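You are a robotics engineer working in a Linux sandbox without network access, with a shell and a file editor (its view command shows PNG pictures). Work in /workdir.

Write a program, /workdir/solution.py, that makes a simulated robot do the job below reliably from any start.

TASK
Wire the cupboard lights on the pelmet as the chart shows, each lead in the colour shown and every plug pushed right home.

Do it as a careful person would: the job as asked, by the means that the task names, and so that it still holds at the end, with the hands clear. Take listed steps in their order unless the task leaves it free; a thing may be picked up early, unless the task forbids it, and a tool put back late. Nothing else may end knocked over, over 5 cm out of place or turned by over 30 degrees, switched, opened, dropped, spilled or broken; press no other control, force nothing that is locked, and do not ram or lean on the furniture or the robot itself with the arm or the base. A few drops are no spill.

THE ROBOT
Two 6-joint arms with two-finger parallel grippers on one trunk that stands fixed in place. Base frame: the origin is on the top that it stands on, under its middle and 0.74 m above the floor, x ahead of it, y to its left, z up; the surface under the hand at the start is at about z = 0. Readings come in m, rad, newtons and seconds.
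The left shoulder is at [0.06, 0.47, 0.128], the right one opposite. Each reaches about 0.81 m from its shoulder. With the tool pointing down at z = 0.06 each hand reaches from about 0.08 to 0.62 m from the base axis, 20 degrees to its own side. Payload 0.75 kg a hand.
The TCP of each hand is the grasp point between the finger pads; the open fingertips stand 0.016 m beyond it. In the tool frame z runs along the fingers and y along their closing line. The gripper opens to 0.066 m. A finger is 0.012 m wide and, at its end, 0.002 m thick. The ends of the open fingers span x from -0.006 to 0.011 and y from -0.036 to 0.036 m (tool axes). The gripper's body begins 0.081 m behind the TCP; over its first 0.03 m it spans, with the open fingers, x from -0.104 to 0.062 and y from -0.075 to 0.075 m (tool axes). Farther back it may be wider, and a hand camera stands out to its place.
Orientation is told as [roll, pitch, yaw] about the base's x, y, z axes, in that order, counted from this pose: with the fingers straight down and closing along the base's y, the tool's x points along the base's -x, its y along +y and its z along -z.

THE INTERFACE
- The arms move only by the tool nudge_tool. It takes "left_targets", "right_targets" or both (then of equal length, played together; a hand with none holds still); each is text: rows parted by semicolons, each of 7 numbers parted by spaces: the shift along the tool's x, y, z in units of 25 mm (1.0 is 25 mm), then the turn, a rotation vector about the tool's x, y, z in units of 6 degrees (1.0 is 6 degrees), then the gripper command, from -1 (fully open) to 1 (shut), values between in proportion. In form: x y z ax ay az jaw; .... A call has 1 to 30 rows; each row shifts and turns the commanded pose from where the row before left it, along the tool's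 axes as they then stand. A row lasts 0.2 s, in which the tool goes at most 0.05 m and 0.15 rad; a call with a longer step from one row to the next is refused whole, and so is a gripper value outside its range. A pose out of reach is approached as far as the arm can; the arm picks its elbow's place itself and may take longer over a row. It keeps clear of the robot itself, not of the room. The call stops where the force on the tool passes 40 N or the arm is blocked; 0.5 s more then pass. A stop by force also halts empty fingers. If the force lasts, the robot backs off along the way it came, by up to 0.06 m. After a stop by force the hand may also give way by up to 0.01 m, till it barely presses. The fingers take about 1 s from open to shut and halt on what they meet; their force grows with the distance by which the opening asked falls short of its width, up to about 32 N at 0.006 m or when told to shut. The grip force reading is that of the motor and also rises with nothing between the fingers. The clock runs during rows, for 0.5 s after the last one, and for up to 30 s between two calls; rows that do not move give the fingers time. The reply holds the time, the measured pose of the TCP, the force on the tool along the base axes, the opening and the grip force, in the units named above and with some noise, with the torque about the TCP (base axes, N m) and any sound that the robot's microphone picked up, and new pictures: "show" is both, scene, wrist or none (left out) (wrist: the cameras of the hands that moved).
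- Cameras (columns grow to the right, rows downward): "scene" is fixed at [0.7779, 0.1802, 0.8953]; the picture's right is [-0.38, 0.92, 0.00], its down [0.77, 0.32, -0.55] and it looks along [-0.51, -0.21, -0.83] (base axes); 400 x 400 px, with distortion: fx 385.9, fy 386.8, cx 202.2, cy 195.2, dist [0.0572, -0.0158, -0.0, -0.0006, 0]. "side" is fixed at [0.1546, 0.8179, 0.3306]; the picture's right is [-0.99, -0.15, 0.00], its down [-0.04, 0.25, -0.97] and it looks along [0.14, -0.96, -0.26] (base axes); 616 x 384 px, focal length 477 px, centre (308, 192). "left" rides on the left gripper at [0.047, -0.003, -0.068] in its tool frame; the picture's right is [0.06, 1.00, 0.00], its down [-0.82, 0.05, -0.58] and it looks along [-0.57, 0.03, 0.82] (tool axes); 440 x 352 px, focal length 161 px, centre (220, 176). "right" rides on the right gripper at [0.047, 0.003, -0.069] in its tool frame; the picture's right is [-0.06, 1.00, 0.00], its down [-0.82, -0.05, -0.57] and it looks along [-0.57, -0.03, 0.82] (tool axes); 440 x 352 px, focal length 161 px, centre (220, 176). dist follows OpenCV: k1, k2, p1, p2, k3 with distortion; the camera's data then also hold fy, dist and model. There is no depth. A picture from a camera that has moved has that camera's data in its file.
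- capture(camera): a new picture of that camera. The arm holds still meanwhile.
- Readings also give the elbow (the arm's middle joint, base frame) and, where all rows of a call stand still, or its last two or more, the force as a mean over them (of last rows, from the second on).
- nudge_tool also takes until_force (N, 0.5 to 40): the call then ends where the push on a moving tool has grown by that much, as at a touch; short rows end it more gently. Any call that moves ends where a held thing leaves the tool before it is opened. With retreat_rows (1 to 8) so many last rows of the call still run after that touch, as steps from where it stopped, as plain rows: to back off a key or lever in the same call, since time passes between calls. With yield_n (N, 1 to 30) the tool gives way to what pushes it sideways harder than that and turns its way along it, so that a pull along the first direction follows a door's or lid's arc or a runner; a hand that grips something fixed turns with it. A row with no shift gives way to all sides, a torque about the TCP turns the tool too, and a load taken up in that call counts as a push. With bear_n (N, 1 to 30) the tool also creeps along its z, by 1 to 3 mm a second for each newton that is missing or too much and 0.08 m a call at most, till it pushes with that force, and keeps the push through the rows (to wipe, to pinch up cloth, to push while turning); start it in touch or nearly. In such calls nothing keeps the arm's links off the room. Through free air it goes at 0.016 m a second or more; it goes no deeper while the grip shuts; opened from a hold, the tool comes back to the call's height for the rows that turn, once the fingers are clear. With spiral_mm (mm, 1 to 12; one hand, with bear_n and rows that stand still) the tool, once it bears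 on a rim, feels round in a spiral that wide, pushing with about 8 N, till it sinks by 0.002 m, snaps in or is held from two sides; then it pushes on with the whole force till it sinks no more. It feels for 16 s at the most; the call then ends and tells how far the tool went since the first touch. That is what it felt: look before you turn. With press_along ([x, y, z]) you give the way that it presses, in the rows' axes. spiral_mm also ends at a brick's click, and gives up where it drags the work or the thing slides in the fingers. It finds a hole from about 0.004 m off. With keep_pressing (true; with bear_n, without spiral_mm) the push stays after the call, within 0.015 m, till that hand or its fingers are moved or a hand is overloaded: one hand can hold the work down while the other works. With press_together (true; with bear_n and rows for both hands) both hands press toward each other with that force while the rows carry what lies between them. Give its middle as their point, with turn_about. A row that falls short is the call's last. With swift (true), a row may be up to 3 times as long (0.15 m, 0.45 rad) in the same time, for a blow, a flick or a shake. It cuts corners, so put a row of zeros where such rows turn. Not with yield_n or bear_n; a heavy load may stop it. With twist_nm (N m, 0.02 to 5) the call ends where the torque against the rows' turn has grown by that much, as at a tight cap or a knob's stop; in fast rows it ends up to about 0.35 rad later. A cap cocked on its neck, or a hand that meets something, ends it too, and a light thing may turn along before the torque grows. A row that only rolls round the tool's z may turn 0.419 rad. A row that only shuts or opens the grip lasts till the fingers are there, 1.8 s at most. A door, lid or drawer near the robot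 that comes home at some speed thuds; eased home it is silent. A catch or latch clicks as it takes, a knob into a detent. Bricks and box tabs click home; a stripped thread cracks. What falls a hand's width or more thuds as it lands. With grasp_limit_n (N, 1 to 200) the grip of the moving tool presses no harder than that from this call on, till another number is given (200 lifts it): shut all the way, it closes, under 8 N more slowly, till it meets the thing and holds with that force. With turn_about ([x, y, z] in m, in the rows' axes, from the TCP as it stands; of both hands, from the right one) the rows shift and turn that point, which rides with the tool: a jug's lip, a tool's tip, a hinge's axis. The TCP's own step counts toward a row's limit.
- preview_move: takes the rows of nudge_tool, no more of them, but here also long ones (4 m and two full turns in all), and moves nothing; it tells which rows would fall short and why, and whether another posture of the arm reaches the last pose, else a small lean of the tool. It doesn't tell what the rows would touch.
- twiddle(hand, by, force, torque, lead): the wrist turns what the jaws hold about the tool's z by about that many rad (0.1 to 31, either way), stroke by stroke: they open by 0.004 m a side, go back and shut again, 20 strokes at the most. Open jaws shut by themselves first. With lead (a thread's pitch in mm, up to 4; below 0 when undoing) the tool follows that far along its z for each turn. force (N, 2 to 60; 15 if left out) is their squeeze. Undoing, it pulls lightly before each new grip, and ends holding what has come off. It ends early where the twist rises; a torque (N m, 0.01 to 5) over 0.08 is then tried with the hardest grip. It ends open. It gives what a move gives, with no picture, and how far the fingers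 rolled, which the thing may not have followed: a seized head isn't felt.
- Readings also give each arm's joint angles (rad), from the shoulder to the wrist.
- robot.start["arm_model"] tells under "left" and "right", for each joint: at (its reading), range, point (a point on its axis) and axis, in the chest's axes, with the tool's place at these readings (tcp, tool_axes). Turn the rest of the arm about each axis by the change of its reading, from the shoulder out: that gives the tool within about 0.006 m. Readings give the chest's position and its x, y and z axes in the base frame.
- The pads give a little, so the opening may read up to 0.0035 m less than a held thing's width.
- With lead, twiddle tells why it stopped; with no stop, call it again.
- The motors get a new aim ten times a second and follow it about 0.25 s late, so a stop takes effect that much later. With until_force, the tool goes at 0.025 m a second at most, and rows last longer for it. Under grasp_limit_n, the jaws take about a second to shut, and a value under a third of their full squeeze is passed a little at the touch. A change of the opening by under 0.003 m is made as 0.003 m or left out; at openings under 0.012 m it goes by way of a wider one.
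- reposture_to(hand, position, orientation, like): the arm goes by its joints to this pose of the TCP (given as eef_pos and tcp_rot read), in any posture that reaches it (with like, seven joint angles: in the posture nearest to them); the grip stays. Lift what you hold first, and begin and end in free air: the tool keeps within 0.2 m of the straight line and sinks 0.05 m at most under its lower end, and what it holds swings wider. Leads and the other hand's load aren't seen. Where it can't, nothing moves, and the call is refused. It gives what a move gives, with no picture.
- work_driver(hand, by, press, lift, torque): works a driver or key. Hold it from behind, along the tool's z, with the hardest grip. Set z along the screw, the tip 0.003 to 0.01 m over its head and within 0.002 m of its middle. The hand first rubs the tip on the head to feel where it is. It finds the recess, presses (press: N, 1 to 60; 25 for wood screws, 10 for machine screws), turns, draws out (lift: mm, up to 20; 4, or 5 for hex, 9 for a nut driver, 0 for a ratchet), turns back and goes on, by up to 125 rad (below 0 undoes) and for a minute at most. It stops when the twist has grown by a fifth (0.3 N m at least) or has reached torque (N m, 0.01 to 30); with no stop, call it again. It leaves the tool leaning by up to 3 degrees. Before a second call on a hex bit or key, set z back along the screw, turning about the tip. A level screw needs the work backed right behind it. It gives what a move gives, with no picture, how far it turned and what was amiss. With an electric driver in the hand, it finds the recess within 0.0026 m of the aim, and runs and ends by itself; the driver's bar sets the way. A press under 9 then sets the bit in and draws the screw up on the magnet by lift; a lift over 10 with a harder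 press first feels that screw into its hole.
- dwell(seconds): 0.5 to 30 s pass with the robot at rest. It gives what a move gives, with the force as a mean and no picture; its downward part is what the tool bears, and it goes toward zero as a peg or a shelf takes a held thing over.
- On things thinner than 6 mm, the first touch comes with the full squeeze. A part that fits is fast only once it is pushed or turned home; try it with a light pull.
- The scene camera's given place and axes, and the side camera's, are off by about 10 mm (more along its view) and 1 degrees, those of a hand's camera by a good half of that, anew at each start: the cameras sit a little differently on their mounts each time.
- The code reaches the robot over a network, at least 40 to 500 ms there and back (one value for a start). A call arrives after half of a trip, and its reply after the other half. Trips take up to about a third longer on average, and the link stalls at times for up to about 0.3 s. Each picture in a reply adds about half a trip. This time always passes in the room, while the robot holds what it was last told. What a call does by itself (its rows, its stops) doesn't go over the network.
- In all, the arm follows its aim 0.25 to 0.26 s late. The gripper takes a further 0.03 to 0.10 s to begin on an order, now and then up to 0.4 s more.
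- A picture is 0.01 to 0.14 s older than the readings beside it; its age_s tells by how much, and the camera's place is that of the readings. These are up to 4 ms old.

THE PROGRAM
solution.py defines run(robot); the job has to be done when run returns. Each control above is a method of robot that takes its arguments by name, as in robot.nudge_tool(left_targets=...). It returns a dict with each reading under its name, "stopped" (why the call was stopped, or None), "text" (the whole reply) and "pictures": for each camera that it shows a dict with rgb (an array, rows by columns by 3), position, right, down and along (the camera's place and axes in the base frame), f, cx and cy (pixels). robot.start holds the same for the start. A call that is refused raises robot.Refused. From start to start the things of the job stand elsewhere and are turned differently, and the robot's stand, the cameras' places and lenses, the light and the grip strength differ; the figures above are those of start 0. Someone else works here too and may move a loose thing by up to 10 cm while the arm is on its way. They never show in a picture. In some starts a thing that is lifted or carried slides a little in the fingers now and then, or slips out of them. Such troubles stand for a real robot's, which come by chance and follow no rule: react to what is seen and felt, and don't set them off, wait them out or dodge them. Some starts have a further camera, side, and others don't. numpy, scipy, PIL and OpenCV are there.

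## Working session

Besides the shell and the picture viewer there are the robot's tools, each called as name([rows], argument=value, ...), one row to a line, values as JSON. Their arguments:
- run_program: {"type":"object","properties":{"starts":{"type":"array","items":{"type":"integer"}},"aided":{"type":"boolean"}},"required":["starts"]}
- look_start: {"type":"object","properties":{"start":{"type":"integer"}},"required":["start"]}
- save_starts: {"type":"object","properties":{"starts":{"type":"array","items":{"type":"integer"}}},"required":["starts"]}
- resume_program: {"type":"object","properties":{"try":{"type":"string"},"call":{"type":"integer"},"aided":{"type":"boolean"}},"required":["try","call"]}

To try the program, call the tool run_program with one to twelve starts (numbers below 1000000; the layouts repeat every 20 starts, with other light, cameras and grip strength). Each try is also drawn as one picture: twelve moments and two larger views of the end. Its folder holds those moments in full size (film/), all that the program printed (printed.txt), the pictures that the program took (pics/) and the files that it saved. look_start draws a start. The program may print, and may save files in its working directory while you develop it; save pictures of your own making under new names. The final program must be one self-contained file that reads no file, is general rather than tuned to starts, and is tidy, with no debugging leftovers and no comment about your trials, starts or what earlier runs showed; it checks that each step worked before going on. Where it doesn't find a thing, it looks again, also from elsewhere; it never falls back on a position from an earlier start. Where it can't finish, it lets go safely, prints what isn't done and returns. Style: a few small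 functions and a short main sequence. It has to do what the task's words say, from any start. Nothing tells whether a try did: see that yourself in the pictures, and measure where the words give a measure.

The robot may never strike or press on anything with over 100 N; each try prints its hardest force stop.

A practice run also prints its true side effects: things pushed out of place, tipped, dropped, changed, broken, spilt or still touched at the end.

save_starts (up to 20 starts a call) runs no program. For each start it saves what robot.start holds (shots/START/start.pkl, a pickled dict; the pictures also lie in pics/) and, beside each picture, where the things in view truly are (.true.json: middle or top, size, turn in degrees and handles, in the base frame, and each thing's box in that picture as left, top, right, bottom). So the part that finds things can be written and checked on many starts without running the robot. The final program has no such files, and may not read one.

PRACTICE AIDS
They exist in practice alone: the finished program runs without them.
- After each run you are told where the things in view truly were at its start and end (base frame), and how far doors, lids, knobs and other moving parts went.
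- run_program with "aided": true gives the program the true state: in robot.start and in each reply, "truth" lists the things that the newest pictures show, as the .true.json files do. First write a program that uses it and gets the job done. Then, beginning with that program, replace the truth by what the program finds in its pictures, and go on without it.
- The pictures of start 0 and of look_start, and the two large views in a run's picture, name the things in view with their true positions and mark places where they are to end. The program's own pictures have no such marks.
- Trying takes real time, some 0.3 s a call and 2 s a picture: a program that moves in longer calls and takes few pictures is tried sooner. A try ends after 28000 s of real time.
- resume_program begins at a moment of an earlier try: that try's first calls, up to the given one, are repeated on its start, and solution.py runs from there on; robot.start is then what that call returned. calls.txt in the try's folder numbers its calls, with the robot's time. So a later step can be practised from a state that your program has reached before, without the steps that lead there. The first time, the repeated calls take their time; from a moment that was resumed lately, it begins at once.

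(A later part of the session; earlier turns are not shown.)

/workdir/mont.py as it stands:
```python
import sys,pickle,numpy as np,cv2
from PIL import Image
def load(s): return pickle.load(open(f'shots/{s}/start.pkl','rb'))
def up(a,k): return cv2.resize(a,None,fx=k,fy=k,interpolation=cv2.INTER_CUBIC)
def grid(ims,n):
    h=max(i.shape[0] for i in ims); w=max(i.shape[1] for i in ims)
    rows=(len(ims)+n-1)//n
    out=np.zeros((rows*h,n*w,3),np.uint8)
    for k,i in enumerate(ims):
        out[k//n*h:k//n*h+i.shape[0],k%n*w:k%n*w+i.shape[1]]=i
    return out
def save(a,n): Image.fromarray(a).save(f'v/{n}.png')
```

```bash
cd /workdir; cat > explib.py <<'E'
import numpy as np, pickle, time, os
from scipy.spatial.transform import Rotation as Rot
R0=np.diag([-1.,1,-1])
def ori(rpy): return Rot.from_euler('xyz',rpy).as_matrix()@R0
def rv(v): return Rot.from_rotvec(v).as_matrix()
def lg(R): return Rot.from_matrix(R).as_rotvec()
LOG=[]
class Arm:
    def __init__(s,robot,side):
        s.r=robot; s.side=side; s.last=robot.start; s.jaw=-1; s.p,s.R=s.pose()
    def pose(s): return np.array(s.last[s.side+'_eef_pos']),ori(s.last[s.side+'_tcp_rot'])
    def send(s,rows,tag='',**k):
        t='; '.join(' '.join('%.4f'%v for v in r) for r in rows)
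        s.last=s.r.nudge_tool(**{s.side+'_targets':t},**k)
        for w in rows: s.p=s.p+s.R@np.array(w[:3])*.025; s.R=s.R@rv(np.radians(np.array(w[3:6])*6))
        LOG.append(dict(side=s.side,rows=rows,k=k,r=s.last,p=s.p,R=s.R,tag=tag)); 
        L=s.last; sd=s.side
        print(len(LOG),tag,round(L['time_s'],2),s.p.round(4),L[sd+'_eef_pos'],L[sd+'_tcp_rot'],L[sd+'_force'],L[sd+'_width'],L[sd+'_finger_force'],L['stopped'],[l for l in L['text'].split('\n') if not l.startswith(('left','right','chest','time'))])
        return s.last
    def go(s,p,rpy=(0,0,0),step=0.025,hold=0,**k):
        p0,Ra=s.p,s.R; Rb=ori(rpy) if np.size(rpy)==3 else rpy; p=np.array(p,float)
        v=lg(Ra.T@Rb)
        n=int(max(1,np.ceil(np.linalg.norm(p-p0)/step),np.ceil(np.linalg.norm(v)/0.12)))
        rows=[]
        for i in range(n):
            Ri=Ra@rv(v*i/n)
            rows.append([*(Ri.T@(p-p0)/n/0.025),*(np.degrees(v/n)/6),s.jaw])
        rows+=[[0]*6+[s.jaw]]*hold
        return s.send(rows,**k)
    def grip(s,j,**k):
        s.jaw=j; return s.send([[0]*6+[j]],**k)
def dump(): pickle.dump(LOG,open('log.pkl','wb'))
E
cat explib.py > solution.py; cat >> solution.py <<'E'
def run(robot):
    L,R=Arm(robot,'left'),Arm(robot,'right')
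    for a,b,sg in ((L,R,1),(R,L,-1)):
        b.go([0.25,-sg*0.3,0.22])
        for x,y,z,pit in ((0.25,0.3,0.22,0),(0.25,0.1,0.22,0),(0.33,0.08,0.18,0),(0.33,0.28,0.18,0),(0.3,0.25,0.25,0.35),
                          (0.33,0.28,0.07,-0.35),(0.33,0.2,0.07,-0.35),(0.33,0.12,0.07,-0.35),(0.33,0.04,0.07,-0.35),(0.33,-0.02,0.07,-0.35)):
            a.go([x,sg*y,z],(0,pit,0),show='wrist')
        a.go([0.3,sg*0.1,0.2])
    dump()
E
```

```text
(no output)
```

run_program(starts=[0,1,5,7], aided=true)

```text
start 0: the program ran to its end; ended at 55 s after 24 calls; force stops 0; side effects: none; picture: runs/003_start0/film.png
truly, at the start (base frame, m): red lead middle [0.195, 0.293, 0.003]; red plug middle [0.311, 0.334, 0.007], turned -80.0 degrees; red plug middle [0.309, 0.275, 0.007], turned -82.0 degrees; blue lead middle [0.262, 0.228, 0.003]; blue plug middle [0.384, 0.231, 0.007], turned -101.0 degrees; blue plug middle [0.371, 0.177, 0.007], turned -101.0 degrees; red lead middle [0.264, 0.062, 0.003]; red plug middle [0.365, 0.125, 0.007], turned -71.0 degrees; red plug middle [0.383, 0.072, 0.007], turned -71.0 degrees; white lead middle [0.234, -0.048, 0.003]; white plug middle [0.349, -0.009, 0.007], turned -85.0 degrees; white plug middle [0.354, -0.065, 0.007], turned -85.0 degrees; white lead middle [0.277, -0.177, 0.004]; white plug middle [0.394, -0.156, 0.007], turned -92.0 degrees; white plug middle [0.394, -0.211, 0.007], turned -98.0 degrees; blue lead middle [0.243, -0.233, 0.003]
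truly, at the end (base frame, m): red lead middle [0.195, 0.293, 0.003]; red plug middle [0.311, 0.334, 0.007], turned -80.0 degrees; red plug middle [0.309, 0.275, 0.007], turned -82.0 degrees; blue lead middle [0.262, 0.228, 0.003]; blue plug middle [0.384, 0.231, 0.007], turned -101.0 degrees; blue plug middle [0.371, 0.177, 0.007], turned -101.0 degrees; red lead middle [0.264, 0.062, 0.003]; red plug middle [0.365, 0.125, 0.007], turned -71.0 degrees; red plug middle [0.383, 0.072, 0.007], turned -71.0 degrees; white lead middle [0.234, -0.048, 0.003]; white plug middle [0.349, -0.009, 0.007], turned -85.0 degrees; white plug middle [0.354, -0.065, 0.007], turned -85.0 degrees; white lead middle [0.277, -0.177, 0.004]; white plug middle [0.394, -0.156, 0.007], turned -92.0 degrees; white plug middle [0.394, -0.211, 0.007], turned -98.0 degrees; blue lead middle [0.243, -0.233, 0.003]
3, 0.221] [0.0, 0.002, 0.002] [3.7, -3.9, 3.4] 0.066 0.1 None []
3  7.6 [0.25 0.1  0.22] [0.2483, 0.1024, 0.22] [-0.004, -0.003, -0.002] [-3.7, 6.7, -5.0] 0.066 0.1 None []
4  9.6 [0.33 0.08 0.18] [0.3267, 0.0829, 0.1809] [0.003, 0.0, 0.002] [-5.7, 8.7, -2.7] 0.066 0.1 None []
5  12.4 [0.33 0.28 0.18] [0.3295, 0.2781, 0.179] [-0.002, 0.004, 0.002] [5.7, -3.8, 1.7] 0.066 0.1 None []
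6  14.4 [0.3  0.25 0.25] [0.2984, 0.2512, 0.2496] [-0.007, 0.34, 0.0] [-6.5, 4.7, -3.0] 0.066 0.0 None []
7  17.1 [0.33 0.28 0.07] [0.3311, 0.2772, 0.0749] [-0.014, -0.347, 0.011] [1.4, -2.0, 2.4] 0.066 0.1 None []
8  19.1 [0.33 0.2  0.07] [0.3293, 0.2031, 0.071] [-0.007, -0.345, 0.002] [-3.4, 5.5, -0.9] 0.066 0.1 None []
9  21.0 [0.33 0.12 0.07] [0.3286, 0.1211, 0.072] [-0.005, -0.349, 0.001] [-2.6, 5.4, -1.2] 0.066 0.0 None []
10  23.0 [0.33 0.04 0.07] [0.3293, 0.0418, 0.0723] [0.002, -0.353, -0.003] [-3.3, 8.6, -1.1] 0.066 0.1 None []
11  24.8 [ 0.33 -0.02  0.07] [0.3305, -0.0186, 0.0728] [0.0, -0.353, 0.003] [-3.8, 10.4, -0.5] 0.066 0.1 None []
12  27.5 [0.3 0.1 0.2] [0.3005, 0.0959, 0.1948] [0.007, -0.002, -0.002] [5.2, -8.4, 1.1] 0.066 0.0 None []
13  30.3 [0.25 0.3  0.22] [0.2493, 0.299, 0.222] [-0.009, -0.005, -0.003] [5.0, -3.8, 2.4] 0.066 0.0 None []
14  31.4 [ 0.25 -0.3   0.22] [0.2519, -0.3006, 0.2207] [0.004, 0.002, -0.004] [1.6, 1.4, 0.4] 0.066 0.0 None []
15  34.2 [ 0.25 -0.1   0.22] [0.2507, -0.101, 0.221] [0.002, -0.002, 0.002] [-3.0, -5.6, -3.5] 0.066 0.2 None []
16  36.2 [ 0.33 -0.08  0.18] [0.3294, -0.0812, 0.1835] [-0.004, 0.003, -0.006] [-4.6, -6.1, -2.1] 0.066 0.1 None []
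17  39.1 [ 0.33 -0.28  0.18] [0.3323, -0.2788, 0.1764] [-0.002, 0.011, -0.002] [6.5, 3.6, 1.1] 0.066 0.1 None []
18  41.1 [ 0.3  -0.25  0.25] [0.3004, -0.2538, 0.2495] [0.009, 0.344, 0.009] [-5.0, -4.1, -2.9] 0.066 0.0 None []
19  43.9 [ 0.33 -0.28  0.07] [0.3288, -0.2793, 0.0739] [0.012, -0.35, -0.009] [0.8, 0.7, 1.6] 0.066 0.0 None []
20  45.9 [ 0.33 -0.2   0.07] [0.3282, -0.2026, 0.0716] [0.009, -0.351, -0.004] [-3.1, -4.8, -1.2] 0.066 0.1 None []
21  47.9 [ 0.33 -0.12  0.07] [0.328, -0.1225, 0.0709] [0.005, -0.353, 0.002] [-2.6, -5.7, 0.3] 0.066 0.0 None []
22  49.9 [ 0.33 -0.04  0.07] [0.3279, -0.043, 0.0729] [0.001, -0.354, 0.002] [-2.1, -7.5, -0.4] 0.066 0.1 None []
23  51.7 [0.33 0.02 0.07] [0.3296, 0.0186, 0.0727] [0.002, -0.354, -0.004] [-4.2, -9.9, -1.0] 0.066 0.0 None []
24  54.5 [ 0.3 -0.1  0.2] [0.3038, -0.097, 0.1897] [-0.019, 0.009, 0.0] [1.9, 1.8, -3.0] 0.066 0.1 None []

start 1: the program ran to its end; ended at 43 s after 24 calls; force stops 0; side effects: none; picture: runs/003_start1/film.png
truly, at the start (base frame, m): red lead middle [0.181, 0.303, 0.003]; red plug middle [0.273, 0.379, 0.007], turned -64.0 degrees; red plug middle [0.297, 0.329, 0.007], turned -64.0 degrees; blue lead middle [0.096, 0.204, 0.004]; blue plug middle [0.206, 0.254, 0.007], turned -79.0 degrees; blue plug middle [0.217, 0.198, 0.007], turned -79.0 degrees; red lead middle [0.167, 0.165, 0.003]; red plug middle [0.284, 0.141, 0.007], turned -115.0 degrees; red plug middle [0.26, 0.09, 0.007], turned -115.0 degrees; white lead middle [0.161, -0.035, 0.003]; white plug middle [0.274, 0.009, 0.007], turned -82.0 degrees; white plug middle [0.282, -0.046, 0.007], turned -82.0 degrees; white lead middle [0.176, -0.159, 0.003]; white plug middle [0.288, -0.109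, 0.007], turned -79.0 degrees; white plug middle [0.297, -0.165, 0.007], turned -80.0 degrees; blue lead middle [0.103, -0.23, 0.003]
truly, at the end (base frame, m): red lead middle [0.181, 0.303, 0.003]; red plug middle [0.273, 0.379, 0.007], turned -64.0 degrees; red plug middle [0.297, 0.329, 0.007], turned -64.0 degrees; blue lead middle [0.096, 0.204, 0.004]; blue plug middle [0.206, 0.254, 0.007], turned -79.0 degrees; blue plug middle [0.217, 0.198, 0.007], turned -79.0 degrees; red lead middle [0.167, 0.165, 0.003]; red plug middle [0.284, 0.141, 0.007], turned -115.0 degrees; red plug middle [0.26, 0.09, 0.007], turned -115.0 degrees; white lead middle [0.161, -0.035, 0.003]; white plug middle [0.274, 0.009, 0.007], turned -82.0 degrees; white plug middle [0.282, -0.046, 0.007], turned -82.0 degrees; white lead middle [0.176, -0.159, 0.003]; white plug middle [0.288, -0.109, 0.007], turned -79.0 degrees; white plug middle [0.297, -0.165, 0.007], turned -80.0 degrees; blue lead middle [0.103, -0.23, 0.003]
003, 0.2208] [0.0, 0.001, -0.002] [4.2, -3.8, 2.7] 0.066 0.1 None []
3  7.3 [0.25 0.1  0.22] [0.2497, 0.103, 0.2193] [-0.003, 0.002, -0.003] [-3.8, 6.3, -4.4] 0.066 0.0 None []
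4  8.7 [0.33 0.08 0.18] [0.3305, 0.0785, 0.181] [-0.001, 0.003, 0.002] [-5.7, 8.3, -2.9] 0.066 0.0 None []
5  11.2 [0.33 0.28 0.18] [0.331, 0.2783, 0.1789] [-0.002, 0.008, 0.0] [6.2, -4.3, 2.7] 0.066 0.1 None []
6  12.6 [0.3  0.25 0.25] [0.2993, 0.2534, 0.2488] [-0.007, 0.346, -0.002] [-5.6, 4.1, -4.0] 0.066 0.1 None []
7  14.9 [0.33 0.28 0.07] [0.3298, 0.2779, 0.0736] [-0.019, -0.351, 0.011] [1.3, -1.1, 3.1] 0.066 0.1 None []
8  16.4 [0.33 0.2  0.07] [0.3274, 0.2028, 0.069] [-0.008, -0.348, 0.003] [-3.2, 4.4, 0.0] 0.066 0.1 None []
9  17.8 [0.33 0.12 0.07] [0.3289, 0.1215, 0.0729] [-0.003, -0.351, -0.004] [-2.5, 6.4, -1.4] 0.066 0.0 None []
10  19.2 [0.33 0.04 0.07] [0.3294, 0.0441, 0.0719] [0.0, -0.351, -0.003] [-4.3, 8.4, -0.8] 0.066 0.1 None []
11  20.5 [ 0.33 -0.02  0.07] [0.3307, -0.0155, 0.0715] [0.0, -0.353, 0.002] [-3.8, 10.0, -1.1] 0.066 0.0 None []
12  22.7 [0.3 0.1 0.2] [0.3027, 0.0972, 0.1934] [0.003, -0.002, -0.002] [6.0, -9.0, 1.1] 0.066 0.1 None []
13  25.1 [0.25 0.3  0.22] [0.2525, 0.2999, 0.2205] [-0.01, -0.005, -0.002] [4.1, -4.0, 2.4] 0.066 0.0 None []
14  25.9 [ 0.25 -0.3   0.22] [0.2494, -0.301, 0.2154] [0.003, 0.002, 0.002] [1.8, 1.5, 0.5] 0.066 0.1 None []
15  28.1 [ 0.25 -0.1   0.22] [0.2492, -0.1045, 0.2205] [0.001, 0.0, 0.003] [-2.7, -6.6, -3.4] 0.066 0.1 None []
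16  29.5 [ 0.33 -0.08  0.18] [0.3256, -0.0822, 0.1811] [-0.004, 0.004, 0.0] [-5.3, -7.2, -1.8] 0.066 0.1 None []
17  31.7 [ 0.33 -0.28  0.18] [0.3315, -0.2792, 0.1787] [0.0, 0.007, 0.002] [5.3, 4.0, 1.1] 0.066 0.1 None []
18  33.1 [ 0.3  -0.25  0.25] [0.3, -0.2551, 0.251] [0.004, 0.344, -0.002] [-4.9, -3.3, -3.2] 0.066 0.0 None []
19  35.4 [ 0.33 -0.28  0.07] [0.3299, -0.2809, 0.0748] [0.014, -0.351, -0.012] [1.1, -0.1, 3.3] 0.066 0.0 None []
20  36.8 [ 0.33 -0.2   0.07] [0.3273, -0.2035, 0.0735] [0.003, -0.347, -0.002] [-2.9, -5.0, -0.8] 0.066 0.1 None []
21  38.3 [ 0.33 -0.12  0.07] [0.3286, -0.1234, 0.0718] [-0.002, -0.351, 0.004] [-3.0, -6.2, 0.0] 0.066 0.1 None []
22  39.7 [ 0.33 -0.04  0.07] [0.3297, -0.042, 0.0731] [-0.004, -0.351, 0.004] [-3.5, -8.0, -0.3] 0.066 0.0 None []
23  40.9 [0.33 0.02 0.07] [0.33, 0.0181, 0.0712] [-0.004, -0.353, 0.0] [-3.8, -10.6, -1.0] 0.066 0.1 None []
24  43.4 [ 0.3 -0.1  0.2] [0.3025, -0.0967, 0.1944] [-0.009, 0.002, -0.002] [5.1, 7.7, 0.8] 0.066 0.0 None []

start 5: the program ran to its end; ended at 45 s after 24 calls; force stops 0; side effects: none; picture: runs/003_start5/film.png
truly, at the start (base frame, m): red lead middle [0.13, 0.319, 0.003]; red plug middle [0.241, 0.361, 0.007], turned -83.0 degrees; red plug middle [0.248, 0.306, 0.007], turned -83.0 degrees; blue lead middle [0.131, 0.233, 0.003]; blue plug middle [0.25, 0.255, 0.007], turned -93.0 degrees; blue plug middle [0.247, 0.199, 0.007], turned -93.0 degrees; red lead middle [0.122, 0.136, 0.003]; red plug middle [0.241, 0.136, 0.007], turned -103.0 degrees; red plug middle [0.228, 0.082, 0.007], turned -103.0 degrees; white lead middle [0.19, 0.009, 0.003]; white plug middle [0.31, 0.029, 0.007], turned -94.0 degrees; white plug middle [0.306, -0.027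, 0.007], turned -94.0 degrees; white lead middle [0.172, -0.079, 0.003]; white plug middle [0.292, -0.068, 0.007], turned -98.0 degrees; white plug middle [0.284, -0.124, 0.007], turned -98.0 degrees; blue lead middle [0.052, -0.162, 0.003]
truly, at the end (base frame, m): red lead middle [0.13, 0.319, 0.003]; red plug middle [0.241, 0.361, 0.007], turned -83.0 degrees; red plug middle [0.248, 0.306, 0.007], turned -83.0 degrees; blue lead middle [0.131, 0.233, 0.003]; blue plug middle [0.25, 0.255, 0.007], turned -93.0 degrees; blue plug middle [0.247, 0.199, 0.007], turned -93.0 degrees; red lead middle [0.122, 0.136, 0.003]; red plug middle [0.241, 0.136, 0.007], turned -103.0 degrees; red plug middle [0.228, 0.082, 0.007], turned -103.0 degrees; white lead middle [0.19, 0.009, 0.003]; white plug middle [0.31, 0.029, 0.007], turned -94.0 degrees; white plug middle [0.306, -0.027, 0.007], turned -94.0 degrees; white lead middle [0.172, -0.079, 0.003]; white plug middle [0.292, -0.068, 0.007], turned -98.0 degrees; white plug middle [0.284, -0.124, 0.007], turned -98.0 degrees; blue lead middle [0.052, -0.162, 0.003]
95, 0.2197] [-0.004, 0.005, -0.003] [3.6, -3.4, 1.8] 0.066 0.0 None []
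3  7.2 [0.25 0.1  0.22] [0.2498, 0.102, 0.2209] [-0.005, 0.002, -0.004] [-2.5, 6.6, -2.9] 0.066 0.1 None []
4  8.7 [0.33 0.08 0.18] [0.3271, 0.0821, 0.1819] [0.0, 0.005, 0.0] [-4.4, 7.2, -1.2] 0.066 0.1 None []
5  11.0 [0.33 0.28 0.18] [0.3303, 0.2802, 0.1772] [-0.002, 0.011, 0.0] [5.2, -4.4, 2.1] 0.066 0.0 None []
6  12.5 [0.3  0.25 0.25] [0.3002, 0.2531, 0.2502] [-0.01, 0.344, -0.002] [-4.1, 3.2, -2.6] 0.066 0.0 None []
7  14.8 [0.33 0.28 0.07] [0.3305, 0.2797, 0.0735] [-0.018, -0.349, 0.011] [0.8, -0.9, 2.3] 0.066 0.1 None []
8  16.4 [0.33 0.2  0.07] [0.3274, 0.2025, 0.0709] [-0.011, -0.345, 0.001] [-3.1, 4.5, 0.6] 0.066 0.0 None []
9  17.9 [0.33 0.12 0.07] [0.3289, 0.1224, 0.0705] [-0.005, -0.351, -0.002] [-3.3, 6.0, -1.3] 0.066 0.1 None []
10  19.4 [0.33 0.04 0.07] [0.3297, 0.0429, 0.0711] [-0.003, -0.351, -0.004] [-2.4, 6.4, 0.0] 0.066 0.0 None []
11  20.7 [ 0.33 -0.02  0.07] [0.3305, -0.0185, 0.0706] [-0.003, -0.351, 0.002] [-4.3, 9.6, -1.1] 0.066 0.1 None []
12  23.0 [0.3 0.1 0.2] [0.3015, 0.0985, 0.1947] [0.005, 0.0, 0.005] [4.2, -6.9, 1.4] 0.066 0.0 None []
13  25.4 [0.25 0.3  0.22] [0.2509, 0.2981, 0.2193] [-0.005, -0.002, 0.0] [4.2, -4.0, 2.1] 0.066 0.1 None []
14  26.3 [ 0.25 -0.3   0.22] [0.2491, -0.2997, 0.2188] [0.0, 0.005, -0.003] [1.8, 1.3, 1.2] 0.066 0.1 None []
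15  28.6 [ 0.25 -0.1   0.22] [0.2489, -0.1027, 0.221] [-0.002, 0.002, 0.0] [-3.5, -7.7, -4.1] 0.066 0.1 None []
16  30.2 [ 0.33 -0.08  0.18] [0.3275, -0.0824, 0.181] [-0.007, 0.005, 0.0] [-6.3, -8.0, -3.0] 0.066 0.1 None []
17  32.5 [ 0.33 -0.28  0.18] [0.3306, -0.2784, 0.1783] [-0.002, 0.009, 0.0] [6.6, 4.2, 2.3] 0.066 0.0 None []
18  34.0 [ 0.3  -0.25  0.25] [0.2991, -0.2526, 0.2495] [0.005, 0.342, -0.002] [-5.3, -4.1, -3.9] 0.066 0.1 None []
19  36.3 [ 0.33 -0.28  0.07] [0.3311, -0.2788, 0.0753] [0.018, -0.351, -0.014] [0.8, 0.8, 2.9] 0.066 0.0 None []
20  37.8 [ 0.33 -0.2   0.07] [0.3274, -0.2028, 0.0697] [0.009, -0.346, -0.005] [-3.1, -4.9, -1.2] 0.066 0.1 None []
21  39.4 [ 0.33 -0.12  0.07] [0.3287, -0.1233, 0.0713] [0.003, -0.349, 0.0] [-3.2, -6.2, -0.5] 0.066 0.0 None []
22  40.9 [ 0.33 -0.04  0.07] [0.3293, -0.0432, 0.0713] [0.002, -0.351, 0.002] [-3.5, -8.0, -0.5] 0.066 0.1 None []
23  42.2 [0.33 0.02 0.07] [0.3298, 0.0168, 0.0711] [0.0, -0.351, -0.004] [-2.8, -11.1, -1.6] 0.066 0.0 None []
24  44.5 [ 0.3 -0.1  0.2] [0.3016, -0.0982, 0.1929] [-0.014, 0.001, -0.003] [3.8, 6.9, 0.8] 0.066 0.0 None []

start 7: the program ran to its end; ended at 51 s after 24 calls; force stops 0; side effects: none; picture: runs/003_start7/film.png
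truly, at the start (base frame, m): red lead middle [0.247, 0.308, 0.003]; red plug middle [0.342, 0.38, 0.007], turned -66.0 degrees; red plug middle [0.364, 0.329, 0.007], turned -66.0 degrees; blue lead middle [0.263, 0.155, 0.003]; blue plug middle [0.356, 0.231, 0.007], turned -66.0 degrees; blue plug middle [0.383, 0.182, 0.007], turned -64.0 degrees; red lead middle [0.224, 0.104, 0.004]; red plug middle [0.343, 0.115, 0.007], turned -98.0 degrees; red plug middle [0.335, 0.059, 0.007], turned -98.0 degrees; white lead middle [0.299, -0.044, 0.003]; white plug middle [0.408, 0.009, 0.007], turned -78.0 degrees; white plug middle [0.42, -0.046, 0.007], turned -78.0 degrees; white lead middle [0.298, -0.161, 0.003]; white plug middle [0.401, -0.096, 0.007], turned -71.0 degrees; white plug middle [0.419, -0.149, 0.007], turned -73.0 degrees; blue lead middle [0.285, -0.223, 0.003]
truly, at the end (base frame, m): red lead middle [0.247, 0.308, 0.003]; red plug middle [0.342, 0.38, 0.007], turned -66.0 degrees; red plug middle [0.364, 0.329, 0.007], turned -66.0 degrees; blue lead middle [0.263, 0.155, 0.003]; blue plug middle [0.356, 0.231, 0.007], turned -66.0 degrees; blue plug middle [0.383, 0.182, 0.007], turned -64.0 degrees; red lead middle [0.224, 0.104, 0.004]; red plug middle [0.343, 0.115, 0.007], turned -98.0 degrees; red plug middle [0.335, 0.059, 0.007], turned -98.0 degrees; white lead middle [0.299, -0.044, 0.003]; white plug middle [0.408, 0.009, 0.007], turned -78.0 degrees; white plug middle [0.42, -0.046, 0.007], turned -78.0 degrees; white lead middle [0.298, -0.161, 0.003]; white plug middle [0.401, -0.096, 0.007], turned -71.0 degrees; white plug middle [0.419, -0.149, 0.007], turned -73.0 degrees; blue lead middle [0.285, -0.223, 0.003]
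, -0.003] [3.2, -4.1, 1.9] 0.0661 0.1 None []
3  7.8 [0.25 0.1  0.22] [0.2494, 0.1048, 0.2202] [-0.002, -0.002, -0.007] [-2.5, 6.1, -3.4] 0.0661 0.1 None []
4  9.6 [0.33 0.08 0.18] [0.3273, 0.0842, 0.1817] [0.004, 0.0, 0.002] [-4.6, 6.6, -2.1] 0.0661 0.0 None []
5  12.4 [0.33 0.28 0.18] [0.331, 0.2784, 0.179] [0.0, 0.009, 0.0] [5.7, -3.8, 2.7] 0.0661 0.1 None []
6  14.1 [0.3  0.25 0.25] [0.2995, 0.2528, 0.2522] [-0.01, 0.342, -0.009] [-5.2, 3.8, -3.4] 0.0661 0.1 None []
7  16.7 [0.33 0.28 0.07] [0.3322, 0.2813, 0.076] [-0.014, -0.349, 0.013] [1.1, -0.2, 2.5] 0.0661 0.1 None []
8  18.4 [0.33 0.2  0.07] [0.3286, 0.2019, 0.0712] [-0.005, -0.351, -0.001] [-3.2, 4.9, -0.1] 0.0661 0.1 None []
9  20.2 [0.33 0.12 0.07] [0.3296, 0.1223, 0.0695] [-0.002, -0.354, -0.005] [-3.3, 5.0, -0.6] 0.0661 0.1 None []
10  22.0 [0.33 0.04 0.07] [0.3308, 0.0434, 0.0719] [0.0, -0.354, -0.005] [-2.9, 7.3, -1.1] 0.0661 0.0 None []
11  23.6 [ 0.33 -0.02  0.07] [0.3293, -0.0179, 0.0728] [0.002, -0.356, -0.002] [-3.9, 9.3, -0.9] 0.0661 0.0 None []
12  26.1 [0.3 0.1 0.2] [0.3021, 0.0975, 0.1942] [0.009, -0.002, 0.002] [5.0, -8.3, 1.9] 0.0661 0.1 None []
13  28.8 [0.25 0.3  0.22] [0.2533, 0.2987, 0.2177] [-0.005, -0.007, 0.002] [3.1, -4.0, 1.5] 0.0661 0.1 None []
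14  29.8 [ 0.25 -0.3   0.22] [0.249, -0.303, 0.2174] [0.003, -0.002, -0.004] [0.8, 0.9, -0.3] 0.0661 0.1 None []
15  32.4 [ 0.25 -0.1   0.22] [0.2475, -0.1048, 0.2209] [0.002, -0.005, 0.0] [-2.4, -6.9, -3.6] 0.0661 0.1 None []
16  34.1 [ 0.33 -0.08  0.18] [0.3284, -0.086, 0.1816] [-0.005, -0.002, -0.007] [-5.0, -6.2, -2.7] 0.0661 0.0 None []
17  36.7 [ 0.33 -0.28  0.18] [0.3299, -0.2797, 0.1782] [0.002, 0.008, -0.002] [6.0, 3.5, 2.3] 0.0661 0.1 None []
18  38.5 [ 0.3  -0.25  0.25] [0.3, -0.2537, 0.2473] [0.007, 0.344, 0.002] [-4.9, -3.3, -3.1] 0.0661 0.0 None []
19  41.0 [ 0.33 -0.28  0.07] [0.3298, -0.2816, 0.073] [0.018, -0.352, -0.014] [-0.2, -0.3, 3.4] 0.0661 0.0 None []
20  42.8 [ 0.33 -0.2   0.07] [0.3305, -0.2009, 0.0709] [0.011, -0.351, -0.005] [-3.3, -5.8, -0.5] 0.0661 0.0 None []
21  44.5 [ 0.33 -0.12  0.07] [0.3309, -0.1219, 0.0714] [0.005, -0.354, 0.0] [-3.2, -5.0, 0.5] 0.0661 0.1 None []
22  46.3 [ 0.33 -0.04  0.07] [0.3302, -0.0434, 0.0705] [0.002, -0.354, 0.0] [-2.8, -6.6, -0.9] 0.0661 0.1 None []
23  47.9 [0.33 0.02 0.07] [0.3318, 0.0178, 0.0715] [0.002, -0.354, -0.005] [-4.8, -9.3, -0.9] 0.0661 0.1 None []
24  50.5 [ 0.3 -0.1  0.2] [0.3014, -0.096, 0.1934] [-0.012, 0.002, 0.0] [5.9, 7.3, 0.4] 0.0661 0.0 None []
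```

```bash
cd /workdir; cat >> mont.py <<'E'
def pics(run):
    L=pickle.load(open(f'runs/{run}/log.pkl','rb'))
    return [(e,p) for e in L for c,p in e['r']['pictures'].items()]
def flip(a): return np.ascontiguousarray(a[::-1,::-1])
E
python3 -c "
from mont import *
for s in (0,5):
    save(grid([flip(p['rgb']) for e,p in pics(f'003_start{s}')],4),f's{s}')
import json,glob
X=[]
for s in range(20):
    T={}
    for c in ['scene','left','right','side']:
        for t in json.load(open(f'shots/{s}/pics/000_{c}.true.json'))['things']:
            if 'plug' in t['name']: T[tuple(t['centre'])]=t
    a=np.array([[*t['centre'],t['yaw']+90,t['tilt']] for t in T.values()]); print(s,len(a),a.min(0),a.max(0))
"
```

```text
0 10 [ 3.09e-01 -2.11e-01  7.00e-03 -1.10e+01  8.90e+01] [3.94e-01 3.34e-01 7.00e-03 1.90e+01 9.00e+01]
1 10 [ 2.06e-01 -1.65e-01  7.00e-03 -2.50e+01  9.00e+01] [2.97e-01 3.79e-01 7.00e-03 2.60e+01 9.00e+01]
2 10 [ 2.82e-01 -1.12e-01  7.00e-03 -1.80e+01  9.00e+01] [4.17e-01 4.44e-01 7.00e-03 1.60e+01 9.00e+01]
3 10 [ 3.19e-01 -1.57e-01  7.00e-03 -1.00e+00  9.00e+01] [4.24e-01 3.76e-01 7.00e-03 1.30e+01 9.00e+01]
4 10 [ 3.30e-01 -1.37e-01  7.00e-03 -5.00e+00  9.00e+01] [3.93e-01 3.47e-01 7.00e-03 1.60e+01 9.00e+01]
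5 10 [ 2.28e-01 -1.24e-01  7.00e-03 -1.30e+01  9.00e+01] [3.10e-01 3.61e-01 7.00e-03 7.00e+00 9.00e+01]
6 10 [ 2.67e-01 -1.43e-01  7.00e-03  5.00e+00  9.00e+01] [3.56e-01 3.44e-01 7.00e-03 1.60e+01 9.00e+01]
7 10 [ 3.35e-01 -1.49e-01  7.00e-03 -8.00e+00  9.00e+01] [4.2e-01 3.8e-01 7.0e-03 2.6e+01 9.0e+01]
8 10 [ 2.78e-01 -2.07e-01  7.00e-03 -2.00e+01  9.00e+01] [3.62e-01 3.13e-01 7.00e-03 9.00e+00 9.00e+01]
9 10 [ 3.14e-01 -1.46e-01  7.00e-03 -2.20e+01  9.00e+01] [4.01e-01 4.03e-01 7.00e-03 2.80e+01 9.00e+01]
10 10 [ 3.38e-01 -1.05e-01  7.00e-03 -3.70e+01  9.00e+01] [4.13e-01 4.08e-01 7.00e-03 1.70e+01 9.00e+01]
11 10 [ 3.38e-01 -1.59e-01  7.00e-03 -3.80e+01  9.00e+01] [4.09e-01 3.72e-01 7.00e-03 1.00e+00 9.00e+01]
12 10 [ 1.97e-01 -1.37e-01  7.00e-03 -2.00e+01  9.00e+01] [3.58e-01 3.69e-01 7.00e-03 1.80e+01 9.00e+01]
13 10 [ 3.27e-01 -1.36e-01  7.00e-03 -3.30e+01  9.00e+01] [4.22e-01 3.56e-01 7.00e-03 4.00e+00 9.00e+01]
14 10 [ 3.44e-01 -1.48e-01  7.00e-03 -2.90e+01  9.00e+01] [3.93e-01 3.89e-01 7.00e-03 9.00e+00 9.00e+01]
15 10 [ 3.11e-01 -1.11e-01  7.00e-03 -2.60e+01  9.00e+01] [4.06e-01 4.09e-01 7.00e-03 2.60e+01 9.00e+01]
16 10 [ 3.47e-01 -1.42e-01  7.00e-03 -2.10e+01  9.00e+01] [4.12e-01 3.71e-01 7.00e-03 6.00e+00 9.00e+01]
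17 10 [ 3.36e-01 -2.11e-01  7.00e-03 -8.00e+00  9.00e+01] [4.19e-01 3.07e-01 7.00e-03 1.60e+01 9.00e+01]
18 10 [ 3.13e-01 -1.22e-01  7.00e-03 -3.30e+01  8.90e+01] [4.18e-01 3.62e-01 7.00e-03 2.20e+01 9.00e+01]
19 10 [ 2.14e-01 -1.36e-01  7.00e-03 -2.10e+01  9.00e+01] [3.16e-01 2.87e-01 7.00e-03 2.00e+01 9.00e+01]
```

View /workdir/v/s5.png

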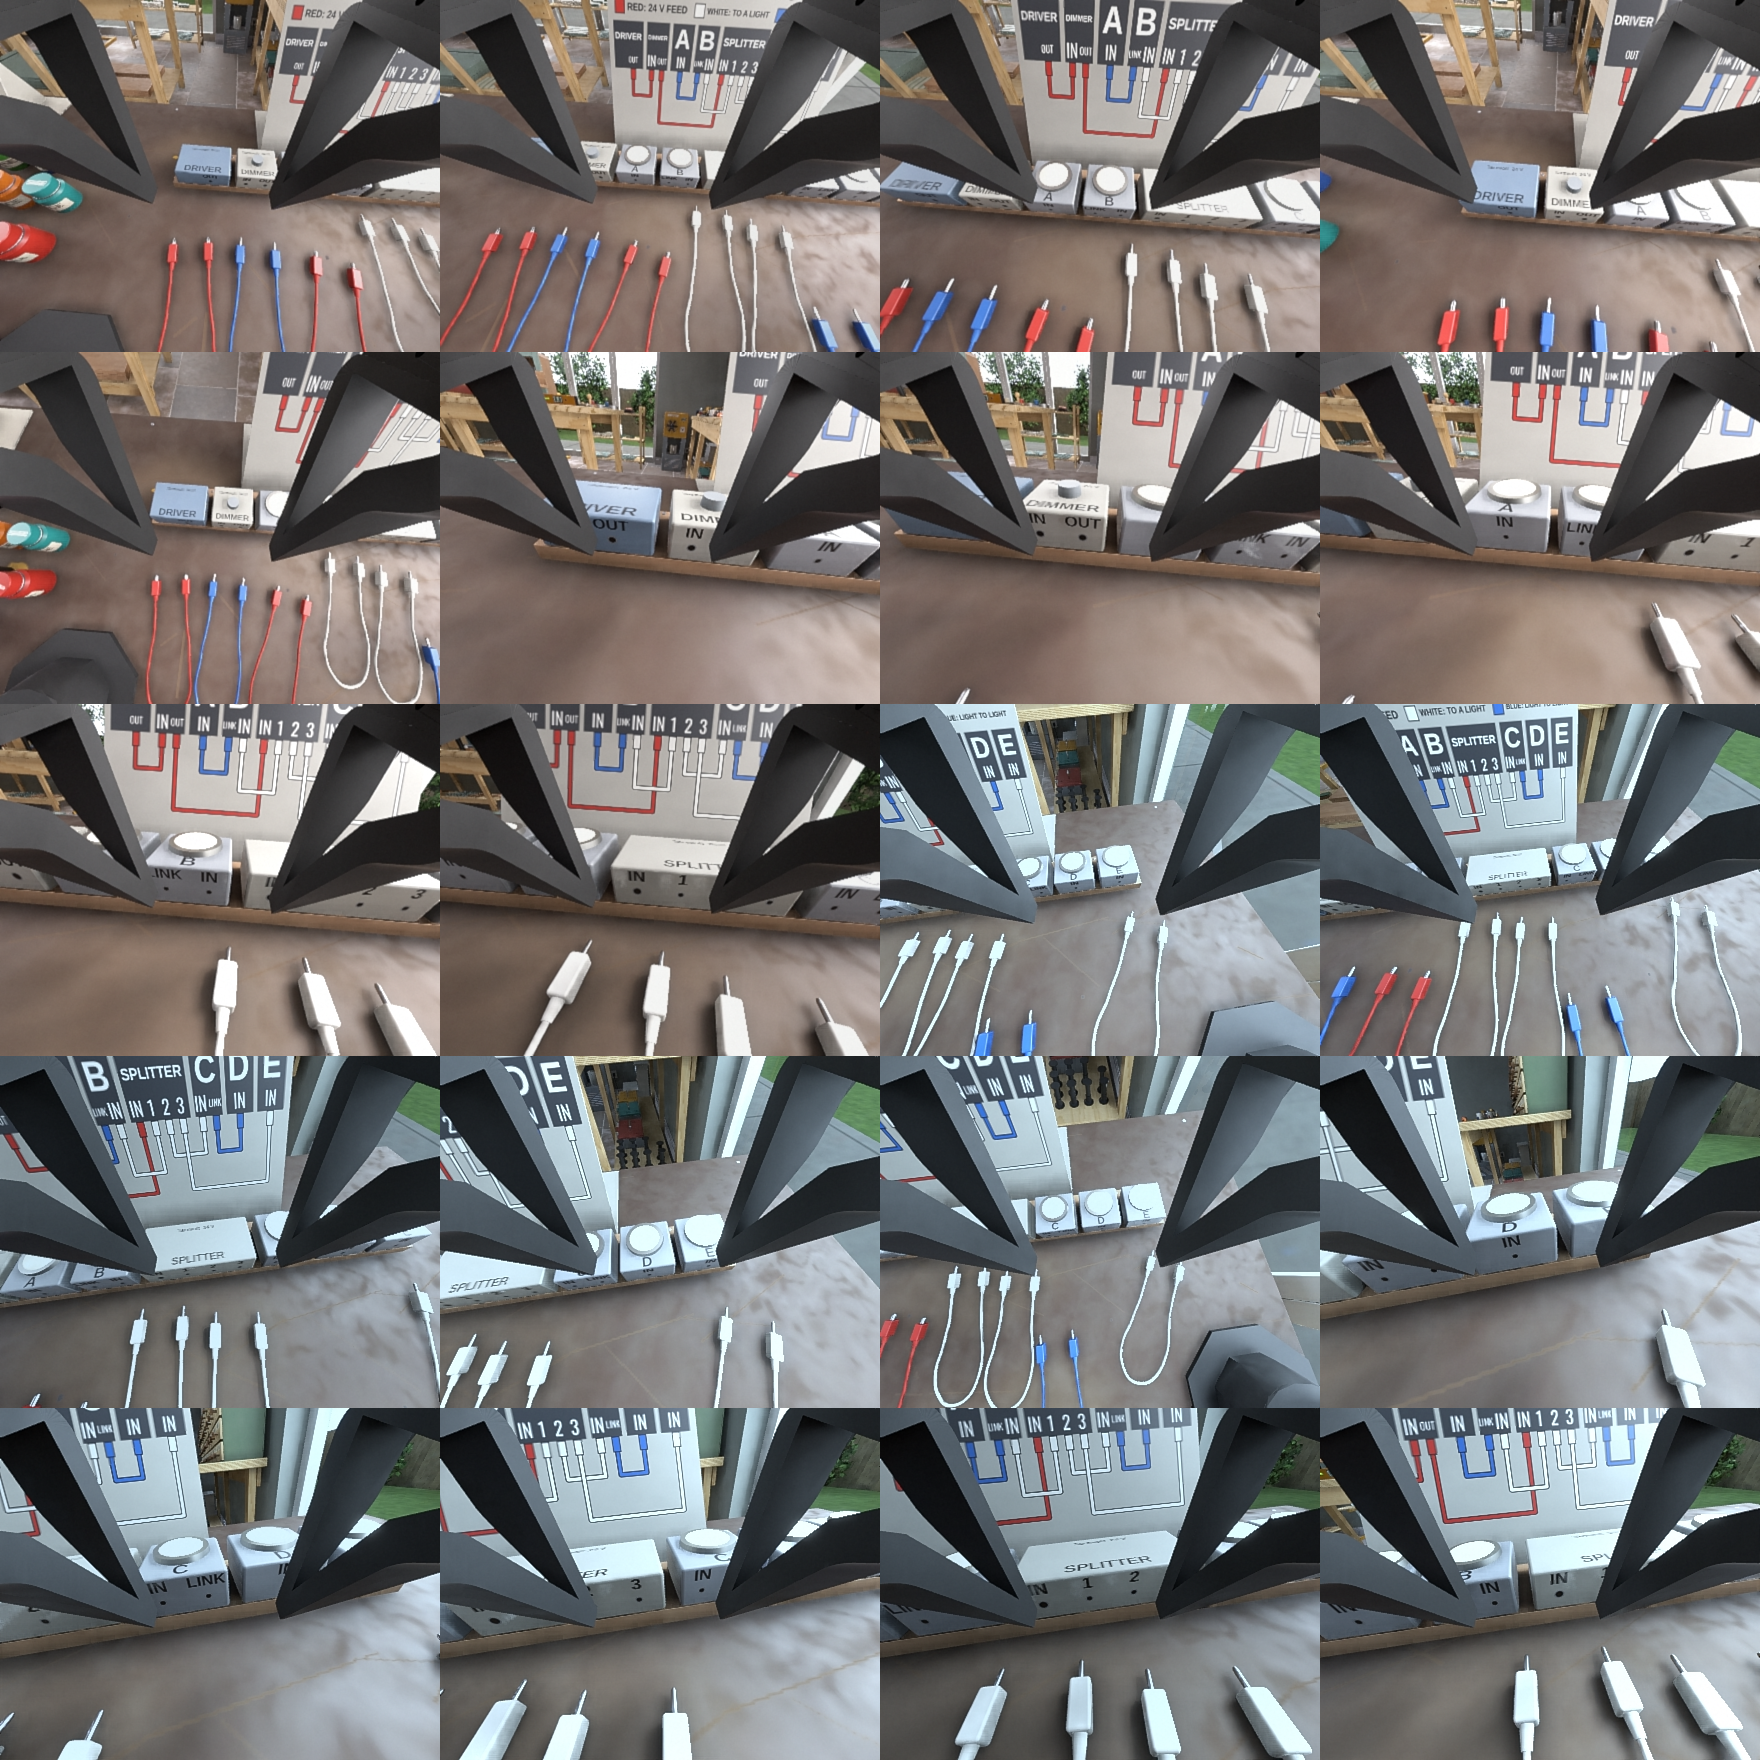

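```bash
cd /workdir; cat >> mont.py <<'E'
import json
def loadpic(f):
    d=json.load(open(f[:-4]+'.json')); d={k:np.array(v) if isinstance(v,list) else v for k,v in d.items()}; d['rgb']=np.array(Image.open(f).convert('RGB')); return d
def ray(p,u,v):
    d=p['along']+p['right']*(u-p['cx'])/p['f']+p['down']*(v-p['cy'])/p['f']; return d/np.linalg.norm(d)
def tri(obs):
    A=np.zeros((3,3));b=np.zeros(3)
    for p,u,v in obs:
        d=ray(p,u,v);M=np.eye(3)-np.outer(d,d);A+=M;b+=M@p['position']
    return np.linalg.solve(A,b)
E
python3 -c "
from mont import *
P=lambda n:loadpic(f'runs/002_start0/pics/{n}_left.png')
f=lambda u,v:(440-u/2,352-v/2)
print(tri([(P('072'),*f(537,232)),(P('074'),*f(1165-880,213)),(P('085'),*f(591,82))]))
print(tri([(P('074'),*f(1421-880,223)),(P('077'),*f(292,928-704))]))
"
sed -i 's/        print(len(LOG),tag/        print(file=TXT,end="");print(len(LOG),tag/; s/^LOG=\[\]/LOG=[]; TXT=open("log.txt","w")/' explib.py
python3 - <<'E'
s=open('/workdir/explib.py').read()
s=s.replace('print(file=TXT,end="");','').replace("'chest','time'))])","'chest','time'))],file=TXT,flush=True)")
open('/workdir/explib.py','w').write(s)
E
cat explib.py > solution.py; cat >> solution.py <<'E'
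def run(robot):
    a=Arm(robot,'left')
    a.jaw=-0.1
    y=np.radians(10)
    a.go([0.311,0.334,0.05],(0,0,y),show='wrist')
    a.go([0.311,0.334,0.03],(0,0,y),show='wrist')
    a.go([0.311,0.334,0.0],(0,0,y),step=0.003,until_force=5,show='both')
    a.p,a.R=a.pose()
    a.grip(1,show='wrist')
    a.go([0.311,0.334,0.06],(0,0,y),show='wrist')
    a.go([0.40,0.26,0.05],(0,0,0),show='both')
    a.go([0.42,0.26,0.035],(0,0,0),show='wrist')
    a.go([0.42,0.26,0.035],(0,-0.25,0),show='wrist')
    a.go([0.41,0.02,0.04],(0,-0.25,0),show='both')
    a.go([0.41,0.02,0.04],(-0.35,0,0),show='both')
    dump()
E
```

```text
[0.4667197  0.26624616 0.04509426]
[0.46640347 0.16361864 0.04486654]
```

run_program(starts=[0], aided=true)

```text
start 0: the program ran to its end; ended at 23 s after 10 calls; force stops 0; side effects: lights red a is still touched; picture: runs/004_start0/film.png
truly, at the start (base frame, m): red lead middle [0.195, 0.293, 0.003]; red plug middle [0.311, 0.334, 0.007], turned -80.0 degrees; red plug middle [0.309, 0.275, 0.007], turned -82.0 degrees; blue lead middle [0.262, 0.228, 0.003]; blue plug middle [0.384, 0.231, 0.007], turned -101.0 degrees; blue plug middle [0.371, 0.177, 0.007], turned -101.0 degrees; red lead middle [0.264, 0.062, 0.003]; red plug middle [0.365, 0.125, 0.007], turned -71.0 degrees; red plug middle [0.383, 0.072, 0.007], turned -71.0 degrees; white lead middle [0.234, -0.048, 0.003]; white plug middle [0.349, -0.009, 0.007], turned -85.0 degrees; white plug middle [0.354, -0.065, 0.007], turned -85.0 degrees; white lead middle [0.277, -0.177, 0.004]; white plug middle [0.394, -0.156, 0.007], turned -92.0 degrees; white plug middle [0.394, -0.211, 0.007], turned -98.0 degrees; blue lead middle [0.243, -0.233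, 0.003]
truly, at the end (base frame, m): red lead middle [0.306, 0.132, 0.008]; red plug middle [0.41, 0.02, 0.019], turned -91.0 degrees; red plug middle [0.33, 0.202, 0.007], turned -42.0 degrees; blue lead middle [0.265, 0.171, 0.004]; blue plug middle [0.389, 0.186, 0.007], turned -90.0 degrees; blue plug middle [0.373, 0.171, 0.007], turned -79.0 degrees; red lead middle [0.264, 0.062, 0.003]; red plug middle [0.365, 0.125, 0.007], turned -71.0 degrees; red plug middle [0.383, 0.072, 0.007], turned -71.0 degrees; white lead middle [0.234, -0.048, 0.003]; white plug middle [0.349, -0.009, 0.007], turned -85.0 degrees; white plug middle [0.354, -0.065, 0.007], turned -85.0 degrees; white lead middle [0.277, -0.177, 0.004]; white plug middle [0.394, -0.156, 0.007], turned -92.0 degrees; white plug middle [0.394, -0.211, 0.007], turned -98.0 degrees; blue lead middle [0.243, -0.233, 0.003]
```

```bash
cd /workdir; cat runs/004_start0/log.txt; python3 -c "
from mont import *
ps=[(e,p) for e,p in pics('004_start0') if p['f']<170]
save(grid([up(flip(p['rgb']),1.35) for e,p in ps[1:]],3),'a')
for e,p in ps: print([(t['centre'],t['yaw'],t['tilt']) for t in e['r']['truth'] if t['name']=='red plug'][:1])
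"
```

```text
1  3.4 [0.311 0.334 0.05 ] [0.3101, 0.33, 0.0501] [-0.007, 0.009, 0.17] [6.1, -3.4, -1.4] 0.0361 0.3 None []
2  4.7 [0.311 0.334 0.03 ] [0.3127, 0.3298, 0.0358] [-0.019, -0.007, 0.171] [0.9, -0.6, 3.3] 0.0361 0.0 None []
3  7.6 [0.311 0.334 0.   ] [0.3137, 0.3296, 0.0163] [-0.019, -0.009, 0.18] [-1.8, 1.3, 1.5] 0.0361 0.1 stopped in row 8 (left hand): the force on the tool changed by as much as was asked; the commanded pose now lies on the row's line, as far along as the tool got ["stopped in row 8 (left hand): the force on the tool changed by as much as was asked; the commanded pose now lies on the row's line, as far along as the tool got"]
4  9.5 [0.3137 0.3296 0.0163] [0.3138, 0.3295, 0.0164] [-0.018, -0.009, 0.181] [-1.5, 1.9, 0.6] 0.0117 32.5 None []
5  11.1 [0.311 0.334 0.06 ] [0.3069, 0.3365, 0.0547] [0.011, 0.014, 0.169] [-0.9, 0.2, -3.9] 0.0117 32.4 None []
6  13.3 [0.4  0.26 0.05] [0.3971, 0.2583, 0.0499] [0.002, 0.005, -0.001] [-6.0, 3.6, -0.1] 0.0117 32.2 None []
7  15.1 [0.42  0.26  0.035] [0.4156, 0.2602, 0.0331] [0.003, 0.012, -0.005] [-6.4, 3.8, 1.4] 0.0117 32.2 None []
8  16.8 [0.42  0.26  0.035] [0.42, 0.26, 0.029] [0.009, -0.226, -0.002] [6.7, -4.3, -2.6] 0.0117 31.9 None []
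9  20.0 [0.41 0.02 0.04] [0.4096, 0.021, 0.0404] [0.012, -0.251, -0.012] [-6.7, 9.7, 0.1] 0.0117 32.5 None []
10  22.2 [0.41 0.02 0.04] [0.4105, 0.0216, 0.0255] [-0.319, 0.014, -0.007] [8.4, -9.9, -2.3] 0.0117 32.1 None []
[([0.311, 0.334, 0.007], -80.0, 90)]
[([0.311, 0.334, 0.007], -80.0, 90)]
[([0.311, 0.334, 0.007], -80.0, 90)]
[([0.312, 0.33, 0.007], -80.0, 90)]
[([0.304, 0.336, 0.045], -81.0, 89)]
[([0.395, 0.259, 0.04], -91.0, 89)]
[([0.414, 0.261, 0.024], -92.0, 89)]
[([0.421, 0.263, 0.018], -91.0, 103)]
[([0.411, 0.025, 0.03], -92.0, 103)]
[([0.411, 0.021, 0.019], -92.0, 89)]
```

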